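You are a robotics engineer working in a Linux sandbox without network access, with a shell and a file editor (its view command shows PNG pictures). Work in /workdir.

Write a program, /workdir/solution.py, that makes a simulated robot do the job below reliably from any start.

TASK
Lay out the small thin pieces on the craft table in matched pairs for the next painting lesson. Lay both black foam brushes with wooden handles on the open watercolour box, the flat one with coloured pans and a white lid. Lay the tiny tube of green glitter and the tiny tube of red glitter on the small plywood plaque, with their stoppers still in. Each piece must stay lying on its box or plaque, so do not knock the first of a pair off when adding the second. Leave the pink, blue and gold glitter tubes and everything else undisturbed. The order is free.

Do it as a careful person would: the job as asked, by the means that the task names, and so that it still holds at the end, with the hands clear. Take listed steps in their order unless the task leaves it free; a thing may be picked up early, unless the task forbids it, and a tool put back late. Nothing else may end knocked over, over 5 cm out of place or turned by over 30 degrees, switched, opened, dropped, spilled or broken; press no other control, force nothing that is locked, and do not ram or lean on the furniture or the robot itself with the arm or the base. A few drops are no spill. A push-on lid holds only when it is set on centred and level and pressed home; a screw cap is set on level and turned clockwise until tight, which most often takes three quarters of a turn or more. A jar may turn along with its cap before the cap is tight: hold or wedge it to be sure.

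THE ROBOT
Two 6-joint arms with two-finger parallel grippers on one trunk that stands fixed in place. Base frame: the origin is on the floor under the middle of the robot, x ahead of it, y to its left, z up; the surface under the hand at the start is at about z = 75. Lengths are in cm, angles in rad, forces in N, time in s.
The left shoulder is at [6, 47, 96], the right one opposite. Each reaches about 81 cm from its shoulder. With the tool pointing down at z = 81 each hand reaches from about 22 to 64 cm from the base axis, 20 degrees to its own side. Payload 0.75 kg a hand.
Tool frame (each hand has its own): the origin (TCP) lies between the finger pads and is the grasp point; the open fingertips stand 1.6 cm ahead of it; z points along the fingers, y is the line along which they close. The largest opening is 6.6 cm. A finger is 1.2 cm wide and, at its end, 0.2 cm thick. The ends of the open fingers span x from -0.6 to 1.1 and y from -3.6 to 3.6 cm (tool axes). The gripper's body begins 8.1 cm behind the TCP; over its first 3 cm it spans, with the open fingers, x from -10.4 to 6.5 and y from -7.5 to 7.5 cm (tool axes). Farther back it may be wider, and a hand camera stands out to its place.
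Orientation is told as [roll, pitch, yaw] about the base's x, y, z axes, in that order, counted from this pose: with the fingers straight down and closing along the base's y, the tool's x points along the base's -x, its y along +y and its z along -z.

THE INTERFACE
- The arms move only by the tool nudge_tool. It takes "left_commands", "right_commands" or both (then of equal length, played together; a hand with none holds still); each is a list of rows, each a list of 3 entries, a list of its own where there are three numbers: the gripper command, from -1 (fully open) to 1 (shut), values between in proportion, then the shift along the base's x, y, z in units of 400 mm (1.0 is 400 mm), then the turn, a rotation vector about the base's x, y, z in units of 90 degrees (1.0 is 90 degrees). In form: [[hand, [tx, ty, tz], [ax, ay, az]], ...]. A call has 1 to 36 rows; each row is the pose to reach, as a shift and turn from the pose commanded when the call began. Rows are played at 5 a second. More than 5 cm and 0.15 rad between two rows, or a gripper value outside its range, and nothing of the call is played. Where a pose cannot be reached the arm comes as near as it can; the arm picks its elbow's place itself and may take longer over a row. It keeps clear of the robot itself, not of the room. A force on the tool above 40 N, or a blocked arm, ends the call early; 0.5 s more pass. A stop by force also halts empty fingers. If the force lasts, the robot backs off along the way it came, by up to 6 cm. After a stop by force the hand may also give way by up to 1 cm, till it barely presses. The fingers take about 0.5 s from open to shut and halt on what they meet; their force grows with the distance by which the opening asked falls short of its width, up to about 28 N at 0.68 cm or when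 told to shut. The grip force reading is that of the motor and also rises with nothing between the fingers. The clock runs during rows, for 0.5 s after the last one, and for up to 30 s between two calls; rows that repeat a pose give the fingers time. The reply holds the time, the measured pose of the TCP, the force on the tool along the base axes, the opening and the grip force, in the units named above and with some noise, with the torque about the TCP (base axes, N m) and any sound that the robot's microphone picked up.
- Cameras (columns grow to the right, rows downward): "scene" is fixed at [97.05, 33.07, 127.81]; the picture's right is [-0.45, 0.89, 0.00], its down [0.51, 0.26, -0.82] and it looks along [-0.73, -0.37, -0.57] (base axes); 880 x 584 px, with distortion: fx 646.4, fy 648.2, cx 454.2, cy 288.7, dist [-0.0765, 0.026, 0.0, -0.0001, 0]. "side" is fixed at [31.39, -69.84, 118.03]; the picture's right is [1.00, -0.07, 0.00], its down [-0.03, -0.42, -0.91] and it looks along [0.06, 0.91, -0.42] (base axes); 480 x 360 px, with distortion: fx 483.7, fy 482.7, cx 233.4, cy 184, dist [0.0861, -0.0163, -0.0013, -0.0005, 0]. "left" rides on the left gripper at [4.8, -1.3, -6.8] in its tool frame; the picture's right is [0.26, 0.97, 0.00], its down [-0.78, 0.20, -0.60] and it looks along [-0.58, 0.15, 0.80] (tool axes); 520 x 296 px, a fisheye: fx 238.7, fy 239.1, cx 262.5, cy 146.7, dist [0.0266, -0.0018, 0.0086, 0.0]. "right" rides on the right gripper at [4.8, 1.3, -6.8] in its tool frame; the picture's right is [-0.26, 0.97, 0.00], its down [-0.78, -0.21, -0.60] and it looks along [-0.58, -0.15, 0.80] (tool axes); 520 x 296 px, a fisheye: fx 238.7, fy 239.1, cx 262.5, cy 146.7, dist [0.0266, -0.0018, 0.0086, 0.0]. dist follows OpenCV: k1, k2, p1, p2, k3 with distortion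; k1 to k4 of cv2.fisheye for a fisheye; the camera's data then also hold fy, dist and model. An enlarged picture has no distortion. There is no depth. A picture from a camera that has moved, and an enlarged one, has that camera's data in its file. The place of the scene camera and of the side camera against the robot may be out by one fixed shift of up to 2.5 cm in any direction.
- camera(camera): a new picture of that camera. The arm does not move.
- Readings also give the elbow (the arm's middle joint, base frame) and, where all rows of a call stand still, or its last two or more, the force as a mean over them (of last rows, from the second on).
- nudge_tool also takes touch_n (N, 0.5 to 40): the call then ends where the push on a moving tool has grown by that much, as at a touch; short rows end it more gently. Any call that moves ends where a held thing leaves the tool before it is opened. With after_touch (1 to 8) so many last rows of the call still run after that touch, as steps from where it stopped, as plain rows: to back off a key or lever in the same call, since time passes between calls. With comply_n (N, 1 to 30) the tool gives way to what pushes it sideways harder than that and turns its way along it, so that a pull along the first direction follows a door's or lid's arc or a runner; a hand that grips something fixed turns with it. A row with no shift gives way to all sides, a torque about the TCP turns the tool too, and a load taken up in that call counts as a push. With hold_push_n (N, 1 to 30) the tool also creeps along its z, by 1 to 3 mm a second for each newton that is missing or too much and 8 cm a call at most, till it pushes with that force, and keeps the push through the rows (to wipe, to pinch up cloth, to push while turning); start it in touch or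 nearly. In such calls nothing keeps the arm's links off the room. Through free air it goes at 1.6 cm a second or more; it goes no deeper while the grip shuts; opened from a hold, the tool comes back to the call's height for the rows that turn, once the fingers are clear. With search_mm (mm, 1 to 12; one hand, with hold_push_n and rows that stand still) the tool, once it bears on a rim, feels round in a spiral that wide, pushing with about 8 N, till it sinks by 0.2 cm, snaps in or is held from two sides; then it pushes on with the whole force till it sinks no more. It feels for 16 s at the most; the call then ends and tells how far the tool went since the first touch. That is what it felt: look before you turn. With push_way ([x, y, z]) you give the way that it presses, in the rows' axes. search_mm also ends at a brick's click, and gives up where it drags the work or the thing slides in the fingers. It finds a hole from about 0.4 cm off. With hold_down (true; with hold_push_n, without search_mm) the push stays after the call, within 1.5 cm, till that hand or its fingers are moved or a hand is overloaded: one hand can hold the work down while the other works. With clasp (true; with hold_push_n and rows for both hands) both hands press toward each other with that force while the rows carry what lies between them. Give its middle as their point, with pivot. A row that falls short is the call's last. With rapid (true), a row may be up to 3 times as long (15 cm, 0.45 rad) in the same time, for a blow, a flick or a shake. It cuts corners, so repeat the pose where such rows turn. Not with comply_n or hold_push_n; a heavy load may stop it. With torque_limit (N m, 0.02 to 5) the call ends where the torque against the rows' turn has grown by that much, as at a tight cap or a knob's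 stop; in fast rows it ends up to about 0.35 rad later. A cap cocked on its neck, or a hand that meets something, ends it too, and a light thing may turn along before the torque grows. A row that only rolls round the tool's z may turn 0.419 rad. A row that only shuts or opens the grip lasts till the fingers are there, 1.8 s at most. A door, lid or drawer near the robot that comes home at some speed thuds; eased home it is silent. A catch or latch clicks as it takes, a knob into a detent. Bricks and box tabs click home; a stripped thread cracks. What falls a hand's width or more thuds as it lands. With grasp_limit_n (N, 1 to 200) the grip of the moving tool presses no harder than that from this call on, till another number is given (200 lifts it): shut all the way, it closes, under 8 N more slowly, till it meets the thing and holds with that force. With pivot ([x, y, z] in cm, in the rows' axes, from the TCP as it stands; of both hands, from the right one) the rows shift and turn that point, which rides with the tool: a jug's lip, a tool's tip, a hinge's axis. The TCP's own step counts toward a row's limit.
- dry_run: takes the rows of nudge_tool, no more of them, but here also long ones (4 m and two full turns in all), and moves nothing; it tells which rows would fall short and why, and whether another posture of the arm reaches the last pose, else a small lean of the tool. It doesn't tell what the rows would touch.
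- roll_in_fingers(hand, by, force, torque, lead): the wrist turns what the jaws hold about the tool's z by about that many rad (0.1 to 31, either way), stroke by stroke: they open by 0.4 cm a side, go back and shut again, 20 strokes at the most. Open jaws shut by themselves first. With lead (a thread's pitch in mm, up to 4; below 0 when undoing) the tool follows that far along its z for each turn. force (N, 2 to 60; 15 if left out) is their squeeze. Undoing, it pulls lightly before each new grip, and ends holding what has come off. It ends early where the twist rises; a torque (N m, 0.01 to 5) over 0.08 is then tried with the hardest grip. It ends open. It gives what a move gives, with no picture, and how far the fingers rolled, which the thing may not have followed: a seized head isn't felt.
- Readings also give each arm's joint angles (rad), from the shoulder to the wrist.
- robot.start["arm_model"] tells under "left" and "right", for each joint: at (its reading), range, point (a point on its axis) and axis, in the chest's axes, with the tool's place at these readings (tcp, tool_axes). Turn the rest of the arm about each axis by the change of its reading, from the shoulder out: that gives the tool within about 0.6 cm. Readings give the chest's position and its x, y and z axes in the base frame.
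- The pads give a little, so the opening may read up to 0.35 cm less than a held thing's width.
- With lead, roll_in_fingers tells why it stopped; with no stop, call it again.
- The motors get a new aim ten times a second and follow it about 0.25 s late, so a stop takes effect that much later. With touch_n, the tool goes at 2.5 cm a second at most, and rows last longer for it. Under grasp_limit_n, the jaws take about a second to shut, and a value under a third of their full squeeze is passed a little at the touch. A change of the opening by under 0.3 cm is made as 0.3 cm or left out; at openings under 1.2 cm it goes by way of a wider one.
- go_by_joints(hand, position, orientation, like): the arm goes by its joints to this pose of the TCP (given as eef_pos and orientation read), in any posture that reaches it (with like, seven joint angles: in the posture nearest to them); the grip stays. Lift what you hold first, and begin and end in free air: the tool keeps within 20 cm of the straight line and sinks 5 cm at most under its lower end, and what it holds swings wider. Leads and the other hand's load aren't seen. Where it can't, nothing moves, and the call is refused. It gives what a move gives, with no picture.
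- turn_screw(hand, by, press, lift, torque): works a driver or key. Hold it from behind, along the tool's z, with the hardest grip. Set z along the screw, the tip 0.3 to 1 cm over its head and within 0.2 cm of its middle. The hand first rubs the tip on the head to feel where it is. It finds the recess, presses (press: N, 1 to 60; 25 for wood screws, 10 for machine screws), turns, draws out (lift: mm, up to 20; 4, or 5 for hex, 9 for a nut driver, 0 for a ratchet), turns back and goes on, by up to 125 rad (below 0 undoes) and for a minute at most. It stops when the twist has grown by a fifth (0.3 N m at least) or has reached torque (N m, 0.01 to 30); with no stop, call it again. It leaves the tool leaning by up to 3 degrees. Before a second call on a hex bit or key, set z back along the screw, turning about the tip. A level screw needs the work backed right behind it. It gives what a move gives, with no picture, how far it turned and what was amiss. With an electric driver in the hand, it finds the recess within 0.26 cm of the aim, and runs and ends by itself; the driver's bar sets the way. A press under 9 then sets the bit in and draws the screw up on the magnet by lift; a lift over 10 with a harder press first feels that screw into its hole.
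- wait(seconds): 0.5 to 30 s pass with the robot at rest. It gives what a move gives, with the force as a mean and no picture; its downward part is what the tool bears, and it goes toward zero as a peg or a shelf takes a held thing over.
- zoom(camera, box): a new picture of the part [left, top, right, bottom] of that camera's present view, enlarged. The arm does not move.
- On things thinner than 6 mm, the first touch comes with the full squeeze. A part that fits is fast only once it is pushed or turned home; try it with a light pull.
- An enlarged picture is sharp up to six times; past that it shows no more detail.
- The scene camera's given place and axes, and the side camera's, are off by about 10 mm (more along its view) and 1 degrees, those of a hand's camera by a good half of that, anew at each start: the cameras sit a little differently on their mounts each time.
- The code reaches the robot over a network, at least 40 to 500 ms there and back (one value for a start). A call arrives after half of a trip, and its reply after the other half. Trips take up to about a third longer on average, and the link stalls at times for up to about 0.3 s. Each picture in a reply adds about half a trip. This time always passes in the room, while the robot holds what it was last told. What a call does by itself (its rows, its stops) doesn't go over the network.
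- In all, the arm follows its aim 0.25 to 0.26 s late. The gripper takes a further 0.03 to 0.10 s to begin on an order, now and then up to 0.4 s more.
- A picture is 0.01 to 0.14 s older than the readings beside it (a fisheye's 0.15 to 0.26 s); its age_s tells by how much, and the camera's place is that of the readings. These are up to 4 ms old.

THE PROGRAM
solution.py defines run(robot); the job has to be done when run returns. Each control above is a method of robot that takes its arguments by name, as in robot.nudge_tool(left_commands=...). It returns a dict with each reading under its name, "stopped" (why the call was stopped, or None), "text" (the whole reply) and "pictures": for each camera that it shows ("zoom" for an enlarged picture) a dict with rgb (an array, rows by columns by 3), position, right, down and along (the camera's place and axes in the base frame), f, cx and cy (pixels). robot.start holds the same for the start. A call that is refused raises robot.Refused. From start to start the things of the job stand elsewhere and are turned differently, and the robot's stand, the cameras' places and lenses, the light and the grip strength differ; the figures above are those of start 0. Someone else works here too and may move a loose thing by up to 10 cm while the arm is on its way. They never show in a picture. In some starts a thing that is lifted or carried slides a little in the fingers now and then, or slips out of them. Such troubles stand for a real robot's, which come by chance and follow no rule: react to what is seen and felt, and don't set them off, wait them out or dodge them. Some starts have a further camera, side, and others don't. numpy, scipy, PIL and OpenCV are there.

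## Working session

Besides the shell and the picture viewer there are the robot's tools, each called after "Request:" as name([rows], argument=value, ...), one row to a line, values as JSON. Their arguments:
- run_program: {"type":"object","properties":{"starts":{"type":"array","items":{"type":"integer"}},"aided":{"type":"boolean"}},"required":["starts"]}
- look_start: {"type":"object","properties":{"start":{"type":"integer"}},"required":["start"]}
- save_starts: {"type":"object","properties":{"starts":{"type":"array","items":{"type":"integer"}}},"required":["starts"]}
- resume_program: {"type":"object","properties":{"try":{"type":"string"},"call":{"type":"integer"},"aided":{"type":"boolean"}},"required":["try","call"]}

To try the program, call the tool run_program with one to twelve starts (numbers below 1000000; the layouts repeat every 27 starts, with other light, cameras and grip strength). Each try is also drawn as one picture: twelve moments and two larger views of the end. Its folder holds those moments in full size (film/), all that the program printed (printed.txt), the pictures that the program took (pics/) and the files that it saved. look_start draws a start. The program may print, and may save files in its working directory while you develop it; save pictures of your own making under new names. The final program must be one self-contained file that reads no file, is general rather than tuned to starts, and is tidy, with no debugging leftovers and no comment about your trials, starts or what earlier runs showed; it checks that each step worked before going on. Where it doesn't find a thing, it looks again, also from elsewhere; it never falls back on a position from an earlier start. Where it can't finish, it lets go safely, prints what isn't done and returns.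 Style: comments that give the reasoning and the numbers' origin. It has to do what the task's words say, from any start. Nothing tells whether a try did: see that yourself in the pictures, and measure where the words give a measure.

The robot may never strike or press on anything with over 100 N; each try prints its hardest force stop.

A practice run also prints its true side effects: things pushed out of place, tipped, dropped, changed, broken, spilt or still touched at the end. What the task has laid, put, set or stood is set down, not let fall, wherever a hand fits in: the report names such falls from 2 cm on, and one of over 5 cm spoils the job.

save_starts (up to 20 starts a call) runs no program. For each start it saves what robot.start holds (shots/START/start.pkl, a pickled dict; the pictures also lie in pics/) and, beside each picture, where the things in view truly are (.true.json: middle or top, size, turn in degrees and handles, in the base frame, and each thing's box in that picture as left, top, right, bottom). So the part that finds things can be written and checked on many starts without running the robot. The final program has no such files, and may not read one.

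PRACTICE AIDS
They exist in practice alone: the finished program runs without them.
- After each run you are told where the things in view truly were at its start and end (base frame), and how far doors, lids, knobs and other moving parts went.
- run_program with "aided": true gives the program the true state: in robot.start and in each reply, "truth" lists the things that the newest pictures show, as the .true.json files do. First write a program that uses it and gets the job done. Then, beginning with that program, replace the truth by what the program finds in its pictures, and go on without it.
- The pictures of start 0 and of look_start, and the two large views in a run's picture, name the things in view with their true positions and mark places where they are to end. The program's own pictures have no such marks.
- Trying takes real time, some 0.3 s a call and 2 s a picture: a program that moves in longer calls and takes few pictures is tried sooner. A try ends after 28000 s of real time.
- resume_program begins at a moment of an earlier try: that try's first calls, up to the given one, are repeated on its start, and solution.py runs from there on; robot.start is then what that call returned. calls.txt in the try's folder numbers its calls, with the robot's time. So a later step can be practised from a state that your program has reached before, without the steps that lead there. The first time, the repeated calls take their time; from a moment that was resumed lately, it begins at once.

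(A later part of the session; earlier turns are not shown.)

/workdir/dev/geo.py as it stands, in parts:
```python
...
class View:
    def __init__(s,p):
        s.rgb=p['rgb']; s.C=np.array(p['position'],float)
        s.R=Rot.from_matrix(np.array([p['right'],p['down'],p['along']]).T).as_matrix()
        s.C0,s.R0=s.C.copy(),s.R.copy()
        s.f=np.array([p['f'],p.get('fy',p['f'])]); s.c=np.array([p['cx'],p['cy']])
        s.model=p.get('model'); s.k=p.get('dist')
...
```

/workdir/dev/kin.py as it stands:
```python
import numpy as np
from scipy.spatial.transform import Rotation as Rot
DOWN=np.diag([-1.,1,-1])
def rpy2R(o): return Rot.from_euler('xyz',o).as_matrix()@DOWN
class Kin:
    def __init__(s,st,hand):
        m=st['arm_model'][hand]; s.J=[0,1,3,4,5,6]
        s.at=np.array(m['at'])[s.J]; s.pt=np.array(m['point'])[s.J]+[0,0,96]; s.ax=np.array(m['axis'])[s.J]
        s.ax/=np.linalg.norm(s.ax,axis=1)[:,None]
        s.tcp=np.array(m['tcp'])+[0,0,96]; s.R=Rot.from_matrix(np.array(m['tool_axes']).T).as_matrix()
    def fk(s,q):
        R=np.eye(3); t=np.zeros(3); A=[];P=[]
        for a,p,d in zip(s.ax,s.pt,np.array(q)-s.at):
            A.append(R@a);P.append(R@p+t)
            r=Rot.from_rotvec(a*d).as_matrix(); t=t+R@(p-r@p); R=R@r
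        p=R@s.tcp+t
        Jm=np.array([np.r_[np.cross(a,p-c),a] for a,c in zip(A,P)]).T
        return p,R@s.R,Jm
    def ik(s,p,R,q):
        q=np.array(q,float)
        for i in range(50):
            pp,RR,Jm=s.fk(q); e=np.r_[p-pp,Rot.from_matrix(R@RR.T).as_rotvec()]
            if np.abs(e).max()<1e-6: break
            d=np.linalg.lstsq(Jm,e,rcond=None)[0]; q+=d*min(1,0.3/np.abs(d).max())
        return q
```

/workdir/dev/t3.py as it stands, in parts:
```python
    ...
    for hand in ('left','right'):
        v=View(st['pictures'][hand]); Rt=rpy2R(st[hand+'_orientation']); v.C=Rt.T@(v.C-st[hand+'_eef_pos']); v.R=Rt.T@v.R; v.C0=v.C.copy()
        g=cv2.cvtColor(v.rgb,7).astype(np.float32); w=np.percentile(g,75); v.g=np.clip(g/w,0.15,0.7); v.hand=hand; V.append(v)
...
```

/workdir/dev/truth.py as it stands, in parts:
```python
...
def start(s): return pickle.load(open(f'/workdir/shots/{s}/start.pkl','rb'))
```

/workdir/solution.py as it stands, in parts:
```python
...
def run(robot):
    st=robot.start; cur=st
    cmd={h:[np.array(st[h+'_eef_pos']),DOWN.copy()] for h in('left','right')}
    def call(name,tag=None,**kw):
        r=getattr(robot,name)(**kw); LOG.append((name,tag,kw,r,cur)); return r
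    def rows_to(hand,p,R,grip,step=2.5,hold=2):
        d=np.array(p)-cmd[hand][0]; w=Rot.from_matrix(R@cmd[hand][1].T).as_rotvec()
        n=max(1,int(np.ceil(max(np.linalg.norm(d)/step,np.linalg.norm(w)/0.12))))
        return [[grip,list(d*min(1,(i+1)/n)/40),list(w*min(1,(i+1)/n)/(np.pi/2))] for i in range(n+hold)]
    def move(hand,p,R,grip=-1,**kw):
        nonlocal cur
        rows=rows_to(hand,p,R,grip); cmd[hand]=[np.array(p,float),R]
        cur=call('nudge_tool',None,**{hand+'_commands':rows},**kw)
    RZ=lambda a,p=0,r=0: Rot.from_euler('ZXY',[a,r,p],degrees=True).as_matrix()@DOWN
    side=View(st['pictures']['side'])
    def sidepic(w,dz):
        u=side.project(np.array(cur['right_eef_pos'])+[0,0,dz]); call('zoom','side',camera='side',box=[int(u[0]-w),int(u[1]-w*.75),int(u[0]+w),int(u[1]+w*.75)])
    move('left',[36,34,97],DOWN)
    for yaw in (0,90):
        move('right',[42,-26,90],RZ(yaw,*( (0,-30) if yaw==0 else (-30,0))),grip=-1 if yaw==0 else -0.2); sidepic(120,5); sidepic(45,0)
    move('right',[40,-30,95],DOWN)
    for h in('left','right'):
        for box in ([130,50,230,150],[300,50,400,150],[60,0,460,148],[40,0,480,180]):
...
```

```bash
cd /workdir; cat > dev/base.py <<'E'
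import cv2
import numpy as np
from scipy.optimize import least_squares
from scipy.spatial.transform import Rotation as Rot

TABLE = 75.0                     # the cloth's height; all measured heights refer to this plane
DOWN = np.diag([-1.0, 1.0, -1.0])  # the tool's axes with the fingers straight down
FULL_OPENING = 6.6
# The "tip" is the point midway between the two fingers' end edges, here in tool axes.
TIP = np.array([0.45, 0.0, 1.6])


def grid(*axes):
    """All combinations of the given values, one to a row."""
    return np.stack(np.meshgrid(*axes, indexing='ij'), -1).reshape(-1, len(axes)).astype(float)


def wrap(angle):
    return (angle + np.pi) % (2 * np.pi) - np.pi


def heading(yaw):
    return np.array([np.cos(yaw), np.sin(yaw)])


# ---------------------------------------------------------------------------------------------
# Pictures
# ---------------------------------------------------------------------------------------------

class View:
    """An enlarged (hence undistorted) picture, with its camera's pose.

    The pose as read is wrong by `error`: a shift, and a rotation vector about `pivot`. For a hand
    camera the pivot is the tip, so that the same six numbers also correct the hand's pose.
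    """

    def __init__(self, picture):
        self.rgb = picture['rgb']
        self.f = picture['f']
        self.centre = np.array([picture['cx'], picture['cy']])
        axes = np.array([picture['right'], picture['down'], picture['along']]).T
        self.read_axes = Rot.from_matrix(axes).as_matrix()
        self.read_place = np.array(picture['position'], float)
        self.pivot = self.read_place
        self.hidden = np.zeros(self.rgb.shape[:2], np.uint8)
        self.correct(np.zeros(6))

    def pose_with(self, error):
        turn = Rot.from_rotvec(error[3:]).as_matrix()
        return self.pivot + error[:3] + turn @ (self.read_place - self.pivot), turn @ self.read_axes

    def correct(self, error):
        self.error = error
        self.place, self.axes = self.pose_with(error)

    def project(self, points):
        local = (points - self.place) @ self.axes
        return self.f * local[..., :2] / np.maximum(local[..., 2:], 1e-2) + self.centre

    def on_cloth(self, rays, error=None):
        """Where rays, given in the camera's axes, meet the cloth."""
        place, axes = self.pose_with(self.error if error is None else error)
        ways = rays @ axes.T
        return place[:2] + ways[:, :2] * (TABLE - place[2]) / ways[:, 2:]


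def sample(image, pixels, outside=0.0):
    """Bilinear values of an image at an array of pixel positions."""
    flat = pixels.reshape(-1, 2).astype(np.float32)
    rows = np.resize(flat, (len(flat) // 1024 + 1, 1024, 2))  # remap limits each side's length
    values = cv2.remap(image, rows, None, cv2.INTER_LINEAR, borderValue=(outside,) * 4)
    values = values.reshape(rows.shape[0] * 1024, *image.shape[2:])[:len(flat)]
    return values.reshape(pixels.shape[:-1] + image.shape[2:])


class Cloth:
    """Uses the tablecloth's leaf print, as seen in this run, to tell where a camera truly is.

    The readings are off by several degrees and millimetres, which is more than the pieces are
    thick. Pictures of one plane must agree where they overlap, and that fixes their poses.
    """
    AREA = np.array([[15.0, -48.0], [80.0, 48.0]])  # the table in front of the robot
    NOISE = 0.06                                    # of a matched spot on the cloth, cm

    def __init__(self):
        self.keys = []

    def find_spots(self, view):
        """SIFT features of the view, taken from its picture of the cloth as seen from above."""
        height = view.place[2] - TABLE
        step = np.clip(height / 280, 0.05, 0.08)
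        low = np.maximum(self.AREA[0], view.place[:2] - 2.6 * height)
        high = np.minimum(self.AREA[1], view.place[:2] + 2.6 * height)
        xs, ys = np.arange(low[0], high[0], step), np.arange(low[1], high[1], step)
        points = grid(xs, ys, [TABLE]).reshape(len(xs), len(ys), 3)
        pixels = view.project(points)
        rgb = sample(view.rgb, pixels).astype(np.float32)
        grey = rgb.mean(2)
        # Leave out grazing sight, and whatever is too dark or too colourful to be cloth.
        usable = np.linalg.norm(points - view.place, axis=2) < 2.8 * height
        usable &= (grey > 0.3 * np.percentile(view.rgb, 80)) & (np.ptp(rgb, axis=2) < 0.55 * grey)
        usable &= sample(view.hidden, pixels, 1) == 0
        usable = cv2.erode(usable.astype(np.uint8), np.ones((7, 7), np.uint8))
        # Dividing by the local mean takes out the exposure and the soft shadows.
        weight, log = usable.astype(np.float32), np.log(grey + 10)
        size = (int(3 / step),) * 2
        mean = cv2.blur(log * weight, size) / (cv2.blur(weight, size) + 1e-6)
        flat = np.clip(128 + 300 * (log - mean) * weight, 0, 255).astype(np.uint8)
        sift = cv2.SIFT_create(2500, contrastThreshold=0.02, enable_precise_upscale=True)
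        # All these top views are turned alike, so the features need no direction of their own.
        spots = {key.pt: cv2.KeyPoint(*key.pt, key.size, 0, key.response, key.octave)
                 for key in sift.detect(flat, usable)}
        spots, view.marks = sift.compute(flat, list(spots.values()))
        places = np.array([[low[0] + s.pt[1] * step, low[1] + s.pt[0] * step, TABLE] for s in spots])
        view.rays = (places.reshape(-1, 3) - view.place) @ view.axes

    @staticmethod
    def match(a, b, radius):
        """Pairs of rays of two views that look at the same spots, at most `radius` apart now."""
        none = np.zeros((0, 3)), np.zeros((0, 3))
        if min(len(a.rays), len(b.rays)) < 8:
            return none
        at_a, at_b = a.on_cloth(a.rays), b.on_cloth(b.rays)
        near = np.hypot(at_a[:, :1] - at_b[:, 0], at_a[:, 1:] - at_b[:, 1]) < radius
        found = cv2.BFMatcher().knnMatch(a.marks, b.marks, 2, mask=near.astype(np.uint8))
        pairs = [(m[0].queryIdx, m[0].trainIdx) for m in found
                 if len(m) == 2 and m[0].distance < min(0.8 * m[1].distance, 280)]
        if len(pairs) < 8:
            return none
        i, j = np.array(pairs).T
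        _, agree = cv2.estimateAffine2D(at_a[i], at_b[j], ransacReprojThreshold=0.1 + 0.1 * radius)
        keep = np.flatnonzero(agree)
        if len(keep) < 8:
            return none
        keep = keep[::len(keep) // 120 + 1]
        return a.rays[i[keep]], b.rays[j[keep]]

    def adjust(self, fixed_view, hand_views):
        """Finds the errors of the first views jointly. hand_views: one list for each arm."""
        views = [fixed_view] + [view for own in hand_views for view in own]
        groups = [[views.index(view) for view in own] for own in hand_views]
        for view in views:
            self.find_spots(view)

        def misfit(x):
            errors = x.reshape(-1, 6)
            # Stated sizes of the errors (cm, rad). An arm's error changes little with its pose.
            parts = [errors[0] / np.repeat([2.0, 0.02], 3)]
            for group in groups:
                mean = errors[group].mean(0)
                parts += [mean / np.repeat([0.5, 0.06], 3),
                          ((errors[group] - mean) / np.repeat([0.2, 0.012], 3)).ravel()]
            # Misfits are taken relative to the cameras' heights, or shrinking all would pay.
            size = [(v.pose_with(e)[0][2] - TABLE) / (v.read_place[2] - TABLE)
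                    for v, e in zip(views, errors)]
            for (i, j), (rays_i, rays_j) in pairs.items():
                gaps = views[i].on_cloth(rays_i, errors[i]) - views[j].on_cloth(rays_j, errors[j])
                parts.append(gaps.ravel() / (self.NOISE * (size[i] + size[j])))
            return np.concatenate(parts)

        x = np.zeros(6 * len(views))
        for radius, spread in ((7.0, 8.0), (1.5, 1.0)):
            pairs = {(i, j): self.match(views[i], views[j], radius)
                     for i in range(len(views)) for j in range(i)}
            x = least_squares(misfit, x, loss='cauchy' if radius < 2 else 'soft_l1', f_scale=spread,
                              x_scale=np.tile(np.repeat([1, 0.05], 3), len(views)), max_nfev=25).x
            for view, error in zip(views, x.reshape(-1, 6)):
                view.correct(error)
        support = [sum(len(rays[0]) for pair, rays in pairs.items() if i in pair)
                   for i in range(len(views))]
        self.keys = [view for view, count in zip(views, support) if count >= 30]
        self.dbg = support

    def register(self, view):
        """Corrects a further view's pose; tells whether the cloth fixed it well."""
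        self.find_spots(view)
        guess = view.error
        keys = self.keys[:7] + sorted(self.keys[7:],
                                      key=lambda key: np.linalg.norm(key.place - view.place))[:3]
        rays, places = [], []
        for key in keys:
            own, known = self.match(view, key, 2.0)
            rays.append(own)
            places.append(key.on_cloth(known))
        rays, places = np.vstack(rays), np.vstack(places)
        self.dbg = len(rays), 0, 0
        if len(rays) < 15:
            return False

        def misfit(error):
            gaps = (view.on_cloth(rays, error) - places).ravel() / self.NOISE
            return np.concatenate([gaps, (error - guess) / np.repeat([0.5, 0.015], 3)])

        fit = least_squares(misfit, guess, loss='soft_l1', x_scale=np.repeat([1, 0.05], 3))
        fit = least_squares(misfit, fit.x, loss='cauchy', x_scale=np.repeat([1, 0.05], 3))
        agreeing = (np.hypot(*fit.fun[:-6].reshape(-1, 2).T) < 2).sum()
        doubt = np.sqrt(np.diag(np.linalg.pinv(fit.jac.T @ fit.jac))[:3].sum())
        self.dbg = len(rays), agreeing, doubt
        if agreeing < 15 or doubt > 0.1:
            return False
        view.correct(fit.x)
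        if agreeing >= 40 and all(np.linalg.norm(k.place - view.place) > 4 for k in self.keys):
            self.keys.append(view)
        return True


# ---------------------------------------------------------------------------------------------
# Arms
# ---------------------------------------------------------------------------------------------

def hand_axes(poses):
    """Tool axes of hand poses (tip x, y, z, yaw, roll, pitch).

    A held piece lies along the yaw. It stays level under any roll while the pitch is kept.
    """
    return Rot.from_euler('ZXY', np.asarray(poses)[..., 3:]).as_matrix() @ DOWN


class Arm:
    """One arm: its kinematics, its camera, and moves that make up for its joints' friction."""
    # Half of each joint's dead band in rad, measured by moving to and fro in small steps. The
    # shoulder's is worth a centimetre of height.
    DEAD_BAND = np.array([0.0025, 0.022, 0.0085, 0.004, 0.004, 0.0037])

    def __init__(self, robot, side):
        self.robot, self.side = robot, side
        self.sign = 1 if side == 'left' else -1
        model = robot.start['arm_model'][side]
        points = np.array(model['point']) + robot.start['chest position']
        tcp = np.array(model['tcp']) + robot.start['chest position']
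        self.shoulder = points[1]
        self.links = np.linalg.norm(np.diff([points[1], points[3], points[5], tcp], axis=0), axis=1)
        self.error = np.zeros(6)   # true pose against read pose, as in View
        self.lead = np.zeros(6)    # by how much each joint's aim has to lead it, friction aside
        self.way = np.zeros(6)     # the way in which each joint last turned
        self.grip = -1.0
        self.note(robot.start)
        self.aim = self.tcp, self.axes
        view = View(robot.start['pictures'][side])
        self.camera_axes = self.axes.T @ view.read_axes
        self.told_camera = self.axes.T @ (view.read_place - self.tcp) - TIP
        self.camera = self.told_camera

    def note(self, reply):
        self.tcp = np.array(reply[self.side + '_eef_pos'], float)
        self.axes = Rot.from_euler('xyz', reply[self.side + '_orientation']).as_matrix() @ DOWN
        self.width = reply[self.side + '_width']
        self.force = reply[self.side + '_contact_force']

    def joints(self, tcp, axes):
        """Waist, upper arm from the vertical, elbow and the three wrist angles for tool poses."""
        upper, fore, hand = self.links
        wrist = tcp - hand * axes[..., 2] - self.shoulder
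        span = np.minimum(np.linalg.norm(wrist, axis=-1), upper + fore - 1e-3)
        waist = np.arctan2(wrist[..., 1], wrist[..., 0])
        lift = (np.arctan2(np.hypot(wrist[..., 0], wrist[..., 1]), wrist[..., 2])
                - np.arccos((upper ** 2 + span ** 2 - fore ** 2) / (2 * upper * span)))
        elbow = np.arccos((span ** 2 - upper ** 2 - fore ** 2) / (2 * upper * fore))
        forearm = Rot.from_euler('ZY', np.stack([waist, lift + elbow], -1))
        turns = (forearm.inv() * Rot.from_matrix(axes)).as_euler('ZYZ')
        return np.concatenate([np.stack([waist, lift, elbow], -1), turns], -1)

    def tool_at(self, q):
        """The tool pose for joint angles as `joints` gives them."""
        upper = Rot.from_euler('ZY', q[:2])
        fore = Rot.from_euler('ZY', [q[0], q[1] + q[2]])
        hand = fore * Rot.from_euler('ZYZ', q[3:])
        reach = sum(turn.apply([0, 0, link]) for turn, link in zip((upper, fore, hand), self.links))
        return self.shoulder + reach, hand.as_matrix()

    def joints_for(self, poses):
        """The joint readings at which the hand truly has these poses."""
        poses = np.asarray(poses, float)
        axes = Rot.from_rotvec(-self.error[3:]).as_matrix() @ hand_axes(poses)
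        return self.joints(poses[..., :3] - self.error[:3] - axes @ TIP, axes)

    @property
    def pose(self):
        """The hand's true pose, as well as it is known."""
        axes = Rot.from_rotvec(self.error[3:]).as_matrix() @ self.axes
        tip = self.tcp + self.axes @ TIP + self.error[:3]
        return np.concatenate([tip, Rot.from_matrix(axes @ DOWN).as_euler('ZXY')])

    def line(self, start, goal, step):
        """Poses along a straight move, turning the way that keeps the wrist off its end stop."""
        ends = self.joints_for([start, goal])
        turn = wrap(goal[3] - start[3])
        wrist_turn = (ends[1, 0] - ends[0, 0]) - (ends[1, 5] - ends[0, 5])
        turn += 2 * np.pi * np.round((wrist_turn - turn) / (2 * np.pi))
        change = np.array(goal, float) - start
        change[3] = turn
        count = int(max(np.linalg.norm(change[:3]) / step, np.linalg.norm(change[3:]) / 0.09)) + 1
        return start + np.linspace(0, 1, count + 1)[1:, None] * change

    def rows(self, aims):
        tcp, axes = self.aim
        return [[self.grip, ((p - tcp) / 40).tolist(),
                 (Rot.from_matrix(r @ axes.T).as_rotvec() / (np.pi / 2)).tolist()] for p, r in aims]

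    def send(self, aims, **options):
        """Plays the aims; tells whether the robot went through with them."""
        reply = self.robot.nudge_tool(**{self.side + '_commands': self.rows(aims)}, **options)
        self.note(reply)
        self.aim = aims[-1]
        self.stopped = reply['stopped']
        if reply['stopped']:
            # After a stop the robot aims at where it stands.
            self.aim, self.way = (self.tcp, self.axes), np.zeros(6)
        return not reply['stopped']

    def follow(self, poses):
        """Moves through the poses. Each joint's aim is put ahead of it by its dead band."""
        last = self.joints(self.tcp, self.axes)
        aims = []
        for q in self.joints_for(poses):
            turning = abs(q - last) > 0.0015
            self.way = np.where(turning, np.sign(q - last), self.way)
            last = np.where(turning, q, last)
            aims.append(self.tool_at(q + self.lead + self.way * self.DEAD_BAND))
        aims.append(aims[-1])  # time to come to rest
        for first in range(0, len(aims), 30):
            if not self.send(aims[first:first + 30]):
                return False
        missing = q - self.joints(self.tcp, self.axes)
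        self.lead = np.clip(self.lead + 0.7 * missing, -0.035, 0.035)
        return True

    def go(self, *goals, step=2.0):
        """Moves in straight lines through the goals, slowing down before the last."""
        poses = [self.pose]
        for goal in goals:
            poses.extend(self.line(poses[-1], goal, step))
        poses[-1:-1] = [poses[-1] + share * (poses[-2] - poses[-1]) for share in (0.4, 0.12)]
        return self.follow(poses[1:])

    def open_to(self, width, rows=2, **options):
        self.grip = float(np.clip(1 - 2 * width / FULL_OPENING, -1, 1))
        return self.send([self.aim] * rows, **options)

    def picture(self):
        """The hand camera's view, from under the camera to well beyond the fingers."""
        height, width = self.robot.start['pictures'][self.side]['rgb'].shape[:2]
        box = [round(0.115 * width), 0, round(0.885 * width), height // 2]
        view = View(self.robot.zoom(camera=self.side, box=box)['pictures']['zoom'])
        self.mount(view)
        return view

    def mount(self, view):
        """Puts a view's camera where it sits on this hand, and masks the fingers in it."""
        axes = view.read_axes @ self.camera_axes.T
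        if not hasattr(view, 'tip'):
            view.tip = view.read_place - axes @ self.told_camera
        view.pivot = view.tip
        view.read_place = view.tip + axes @ self.camera
        view.correct(self.error)
        view.hidden[:] = 0
        for side in (-1, 1):
            # A finger flares by 0.3 cm per cm to both sides and by 0.45 outward, from its pictures.
            corners = np.array([[x * (0.6 + 0.3 * up), side * (self.width / 2 - 0.1 + y * (0.35 + 0.48 * up)), 0.05 - up]
                                for x, y, up in grid([-1, 1], [0, 1], [0, 6.0])])
            outline = cv2.convexHull(self.in_picture(view, corners, self.camera).astype(np.int32))
            cv2.fillConvexPoly(view.hidden, outline, 1)

    def in_picture(self, view, points, camera):
        local = (points - camera) @ self.camera_axes
        return view.f * local[..., :2] / np.maximum(local[..., 2:], 0.3) + view.centre

    def find_mount(self, views):
        """Finds the camera's place on the hand from the open fingertips' outline in its views."""
        # Only the fingers are dark in all of the views.
        grey = np.max([v.rgb.mean(2) / np.percentile(v.rgb, 75) for v in views], 0)
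        grey = np.clip(grey, 0.15, 0.7).astype(np.float32)
        points, ways, cores = [], [], []
        for side in (-1, 1):
            y = side * FULL_OPENING / 2
            edges = [([0.5, y, 0], [-1.0, 0, 0]),                          # the end edge
                     ([0.5, y + 0.2 * side, 0], [0.55, 1.15 * side, -2.5]),  # and both flanks
                     ([-0.5, y, 0], [-0.75, 0.2 * side, -2.5])]
            for corner, way in np.array(edges):
                for share in np.linspace(0.12, 0.88, 8):
                    points.append(corner + share * way)
                    ways.append(way)
                    cores.append([0, y + 0.2 * side, -1.1])
        points, ways, cores = np.array(points), np.array(ways), np.array(cores)
        for reach, count, blur in ((2.4, 17, 5), (0.4, 7, 2.5), (0.15, 7, 1.5), (0.06, 7, 1.5)):
            cameras = (self.camera + grid(*[np.linspace(-reach, reach, count)] * 3))[:, None]
            at = self.in_picture(views[0], points, cameras)
            out = (self.in_picture(views[0], points + 0.01 * ways, cameras) - at)[..., ::-1] * [1, -1]
            out *= np.sum(out * (at - self.in_picture(views[0], cores, cameras)), -1, keepdims=True)
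            out *= blur / np.linalg.norm(out, axis=-1, keepdims=True)
            contrast = np.mean([sample(grey, at + k * out) - sample(grey, at - k * out)
                                for k in (0.4, 1.0)], axis=(0, 2))
            self.camera = cameras[contrast.argmax(), 0]
        for view in views:
            self.mount(view)
        return contrast.max()
E
cat > dev/phys.py <<'E'

import pickle
np.set_printoptions(precision=2,suppress=True,linewidth=200)
class Spy:
    def __init__(s,r): s.r=r; s.start=r.start; s.Refused=r.Refused; s.truth=r.start.get('truth'); s.n=0
    def __getattr__(s,name):
        def f(**kw):
            rep=getattr(s.r,name)(**kw); s.n+=1
            if rep.get('truth') and rep.get('pictures'): s.truth=rep['truth']
            if rep.get('stopped'): print('STOP',s.n,rep['stopped'])
            return rep
        return f
def run(robot):
    robot=Spy(robot); T0=robot.start['truth']; SAVE=[]
    arms={s:Arm(robot,s) for s in('left','right')}; cloth=Cloth()
    park=lambda a:[34,a.sign*32,TABLE+17,0,0,0]
    for a in arms.values(): a.go(park(a),step=2.5)
    sc=View(robot.zoom(camera='scene',box=[60,150,820,584])['pictures']['zoom'])
    HV=[]
    for a in arms.values():
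        vs=[a.picture()]
        for p in ([31,a.sign*8,TABLE+17,0,0,0],[47,a.sign*12,TABLE+17,0,0,0]): a.go(p,step=2.5); vs.append(a.picture())
        a.go(park(a),step=2.5)
        print(a.side,a.find_mount(vs),a.camera-a.told_camera); HV.append(vs)
    cloth.adjust(sc,HV); print(cloth.dbg,sc.error)
    for a,vs in zip(arms.values(),HV):
        for v in vs: print(v.error[:3],np.degrees(v.error[3:])); SAVE.append(('survey',v,robot.truth))
        a.error=np.mean([v.error for v in vs],0)
    SAVE.append(('scene',sc,T0))
    def look(a,tag):
        v=a.picture(); ok=cloth.register(v); a.error=v.error; SAVE.append((tag,v,robot.truth))
        print('  look',tag,ok,cloth.dbg,v.error[:3],np.degrees(v.error[3:]))
    def go(a,*g,**kw):
        a.go(*g,**kw); e=a.pose-g[-1]; e[3]=wrap(e[3]); print('  go err',e[:3],np.degrees(e[3:]),a.force,'lead',a.lead*100)
    def show(name,near):
        for t in robot.truth:
            if t['name']==name and np.linalg.norm(np.array(t['centre'][:2])-near[:2])<6: print('   truth',t['centre'],t['yaw'],t['tilt'],t['foot_top_z'])
    def transfer(a,name,c,yaw,pitch,dst,dyaw,roll,top,w):
        print('transfer',name,c,dst)
        hz=0.13+0.5*abs(np.sin(pitch))
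        P=np.array([*c[:2],TABLE+hz,yaw,0,pitch]); up=lambda p,h:p+[0,0,h,0,0,0]
        a.grip=1-2*w/6.6
        go(a,up(P,9)); look(a,'h9'); go(a,up(P,4)); look(a,'h4'); go(a,up(P,1.6),step=.8); look(a,'h1.6'); go(a,P,step=.4); look(a,'h0'); print('  tip',a.pose[2]-TABLE)
        a.open_to(0,grasp_limit_n=12); print('  width',a.width); look(a,'held'); show(name,P); z=a.pose[2]-TABLE
        Q=np.array([*dst,TABLE+top+z-0.05+0.9*abs(np.sin(roll)),dyaw,roll,pitch]); H=Q.copy(); H[2]=TABLE+3.8
        go(a,up(P,3.6),step=1); look(a,'lifted'); show(name,P); go(a,H); look(a,'over'); show(name,Q); print('  width',a.width)
        go(a,up(Q,1.0),step=.5); look(a,'p1'); go(a,Q,step=.3); look(a,'p0'); show(name,Q); print('  tip',a.pose[2]-TABLE-top)
        a.open_to(a.width+1.0,rows=3); look(a,'open'); show(name,Q)
        go(a,up(Q,1.0),step=.5); go(a,up(Q,7)); look(a,'after'); show(name,Q)
    get=lambda n:sorted([t for t in T0 if t['name']==n],key=lambda t:t['centre'][1])
    q=get('plywood plaque')[0]; qy=np.radians(q['yaw']); a=arms['right']
    for t,off in zip(get('glitter tube'),(-1.6,1.6)):
        transfer(a,'glitter tube',t['centre'],wrap(2*np.radians(t['yaw']+90))/2,0,np.array(q['centre'][:2])+heading(qy)*(off-.5),wrap(2*(qy+np.pi/2))/2,0,.6,3.0)
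    a.go(park(a))
    b=get('paint box')[0]; by=np.radians(b['yaw']); a=arms['left']
    for t,off,roll in zip(get('foam brush'),(-1.45,-4.85),(-0.2,0)):
        transfer(a,'foam brush',t['centre'],wrap(2*np.radians(t['yaw']))/2,-0.3,np.array(b['centre'][:2])+heading(by+np.pi/2)*off,wrap(2*by)/2,roll,1.6,2.8)
    # touch test
    P=np.array([42,22,TABLE+3,0,0,0]); a.go(a.pose+[0,0,0,0,0,0],P+[0,0,4,0,0,0]); a.open_to(0.6); go(a,P); look(a,'t')
    for z in (1.0,.4,.2,.1,0,-.1,-.2,-.3): P[2]=TABLE+z; go(a,P,step=.3); look(a,'t'); print('touch',z,a.pose[2]-TABLE,a.tcp[2],a.force)
    a.go(P+[0,0,8,0,0,0],park(a))
    pickle.dump([(t,v.__dict__,tr) for t,v,tr in SAVE],open('views.pkl','wb'))
E
cat dev/base.py dev/phys.py > solution.py
```

```text
(no output)
```

Request:
run_program(starts=[0], aided=true)

```text
start 0: the program ran to its end; ended at 241 s after 130 calls; force stops 2, the hardest at 40 N; side effects: none; picture: runs/006_start0/film.png
truly, at the start (base frame, cm): foam brush middle [40.5, 1.9, 75.6], turned -65.0 degrees; paint box middle [56.0, 8.5, 75.8], turned 176.0 degrees; foam brush middle [38.0, 18.9, 75.6], turned -72.0 degrees; glitter tube middle [40.6, -10.1, 75.6], turned -170.0 degrees; plywood plaque middle [56.4, -17.7, 75.3], turned -161.0 degrees; glitter tube middle [39.7, -20.1, 75.6], turned 165.0 degrees; stopper middle [39.3, -22.4, 75.7], turned 165.0 degrees; stopper middle [41.3, -12.3, 75.7], turned -170.0 degrees; lemon yellow marker cap middle [68.0, -25.7, 83.8], turned -175.0 degrees; small cotton boll middle [63.7, -34.1, 78.8], turned 180.0 degrees; cotton boll middle [64.8, -31.2, 79.1], turned -180.0 degrees; statice sprig middle [64.1, -35.1, 79.3], turned 180.0 degrees; bunny tail middle [65.4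, -32.7, 79.9], turned -180.0 degrees; white marker cap middle [68.7, -23.1, 83.9], turned 165.0 degrees; grey marker cap middle [69.3, -28.6, 84.5], turned -116.0 degrees; seed head middle [65.6, -35.4, 79.4], turned 180.0 degrees
truly, at the end (base frame, cm): foam brush middle [56.8, 9.9, 77.1], turned -4.0 degrees; paint box middle [56.0, 8.5, 75.8], turned 176.0 degrees; foam brush middle [57.3, 13.0, 77.0], turned -5.0 degrees; glitter tube middle [55.8, -17.9, 76.2], turned -167.0 degrees; plywood plaque middle [56.4, -17.7, 75.3], turned -161.0 degrees; glitter tube middle [59.1, -17.0, 76.2], turned -161.0 degrees; white paint jar lid middle [58.0, 37.0, 79.7], turned -90.0 degrees; white paint jar middle [58.0, 37.0, 77.5], turned -90.0 degrees; sponge middle [57.5, 24.0, 76.6]; pink paint jar lid middle [58.0, 45.0, 79.7], turned -90.0 degrees; pink paint jar middle [58.0, 45.0, 77.5], turned -90.0 degrees; stopper middle [56.5, -20.1, 76.3], turned -167.0 degrees; small cotton boll middle [63.7, -34.1, 78.8], turned 180.0 degrees; statice sprig middle [64.1, -35.1, 79.3], turned 180.0 degrees; bunny tail middle [65.4, -32.7, 79.9], turned -180.0 degrees; cotton boll middle [64.8, -31.2, 79.1], turned -180.0 degrees
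25 -2.84]
   truth [56.8, 9.9, 77.1] -4.0 5 [76.4, 77.9]
   truth [57.3, 13.0, 77.0] -5.0 1 [76.2, 77.7]
  go err [-0.16  0.05  0.02] [-0.27  0.1   0.16] [3.1, -1.3, 5.5] lead [-0.52 -0.36 -1.23  1.47 -0.19 -1.26]
  look t True (358, np.int64(342), np.float64(0.014144093974792195)) [-0.27  0.29 -0.13] [ 2.91 -0.8  -4.45]
  go err [ 0.14 -0.04  0.03] [-0.04 -0.1  -0.34] [-11.9, 9.1, 3.7] lead [-0.5  -0.34 -1.17  1.27  0.13 -1.16]
  look t True (199, np.int64(185), np.float64(0.017796082317670693)) [-0.28  0.25 -0.11] [ 2.85 -0.7  -4.52]
touch 1.0 1.0485225049118725 77.75 [-11.9, 9.1, 3.7]
  go err [-0.16  0.1  -0.06] [0.03 0.13 0.04] [1.4, 0.1, 5.7] lead [-0.45 -0.18 -1.67  1.16  0.34 -1.01]
  look t True (117, np.int64(106), np.float64(0.023290578939436063)) [-0.3   0.25 -0.11] [ 2.86 -0.76 -4.51]
touch 0.4 0.34297637076245735 77.04 [1.4, 0.1, 5.7]
  go err [-0.02 -0.39  0.06] [-0.19 -0.38  0.06] [-13.8, 9.0, 3.1] lead [-0.12 -0.31 -1.22  1.71  0.26 -1.28]
  look t True (131, np.int64(119), np.float64(0.020647648828760207)) [-0.31  0.27 -0.15] [ 2.77 -0.45 -4.61]
touch 0.2 0.22022467216079633 76.96 [-13.8, 9.0, 3.1]
  go err [ 0.11  0.25 -0.01] [0.1  0.06 0.13] [12.1, -9.0, -8.4] lead [-0.57 -0.35 -1.2   1.77  0.08 -1.64]
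  look t True (123, np.int64(117), np.float64(0.021815710895159365)) [-0.32  0.26 -0.14] [ 2.71 -0.43 -4.56]
touch 0.1 0.09814664617624658 76.83 [12.1, -9.0, -8.4]
  go err [-0.09  0.12 -0.  ] [ 0.14  0.28 -0.14] [2.9, -1.1, 5.7] lead [-0.45 -0.14 -1.6   1.24  0.23 -0.99]
  look t True (109, np.int64(98), np.float64(0.023737846854743273)) [-0.3   0.25 -0.12] [ 2.78 -0.41 -4.58]
touch 0 0.019316125542843565 76.73 [2.9, -1.1, 5.7]
  go err [ 0.03 -0.12  0.12] [ 0.03 -0.34  0.16] [-14.0, 7.8, 5.9] lead [-0.53 -0.07 -1.38  1.86  0.01 -1.45]
  look t True (90, np.int64(84), np.float64(0.024843340630897392)) [-0.31  0.25 -0.13] [ 2.89 -0.6  -4.58]
touch -0.1 0.009263830442876042 76.73 [-14.0, 7.8, 5.9]
  go err [ 0.08 -0.13  0.2 ] [-0.39 -0.05 -0.3 ] [-15.2, 7.8, 11.7] lead [-0.34  0.17 -1.24  1.61 -0.04 -1.55]
  look t True (108, np.int64(97), np.float64(0.02365681250416461)) [-0.3   0.24 -0.12] [ 2.84 -0.6  -4.55]
touch -0.2 0.0026003503474640866 76.72 [-15.2, 7.8, 11.7]
  go err [ 0.14 -0.15  0.27] [ 0.32 -0.4  -0.33] [7.5, -6.4, 15.9] lead [-0.33  0.58 -1.2   1.81  0.13 -1.26]
  look t True (106, np.int64(100), np.float64(0.023594364541312588)) [-0.3   0.22 -0.12] [ 2.87 -0.55 -4.6 ]
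touch -0.3 -0.022322606221749197 76.69 [7.5, -6.4, 15.9]
```

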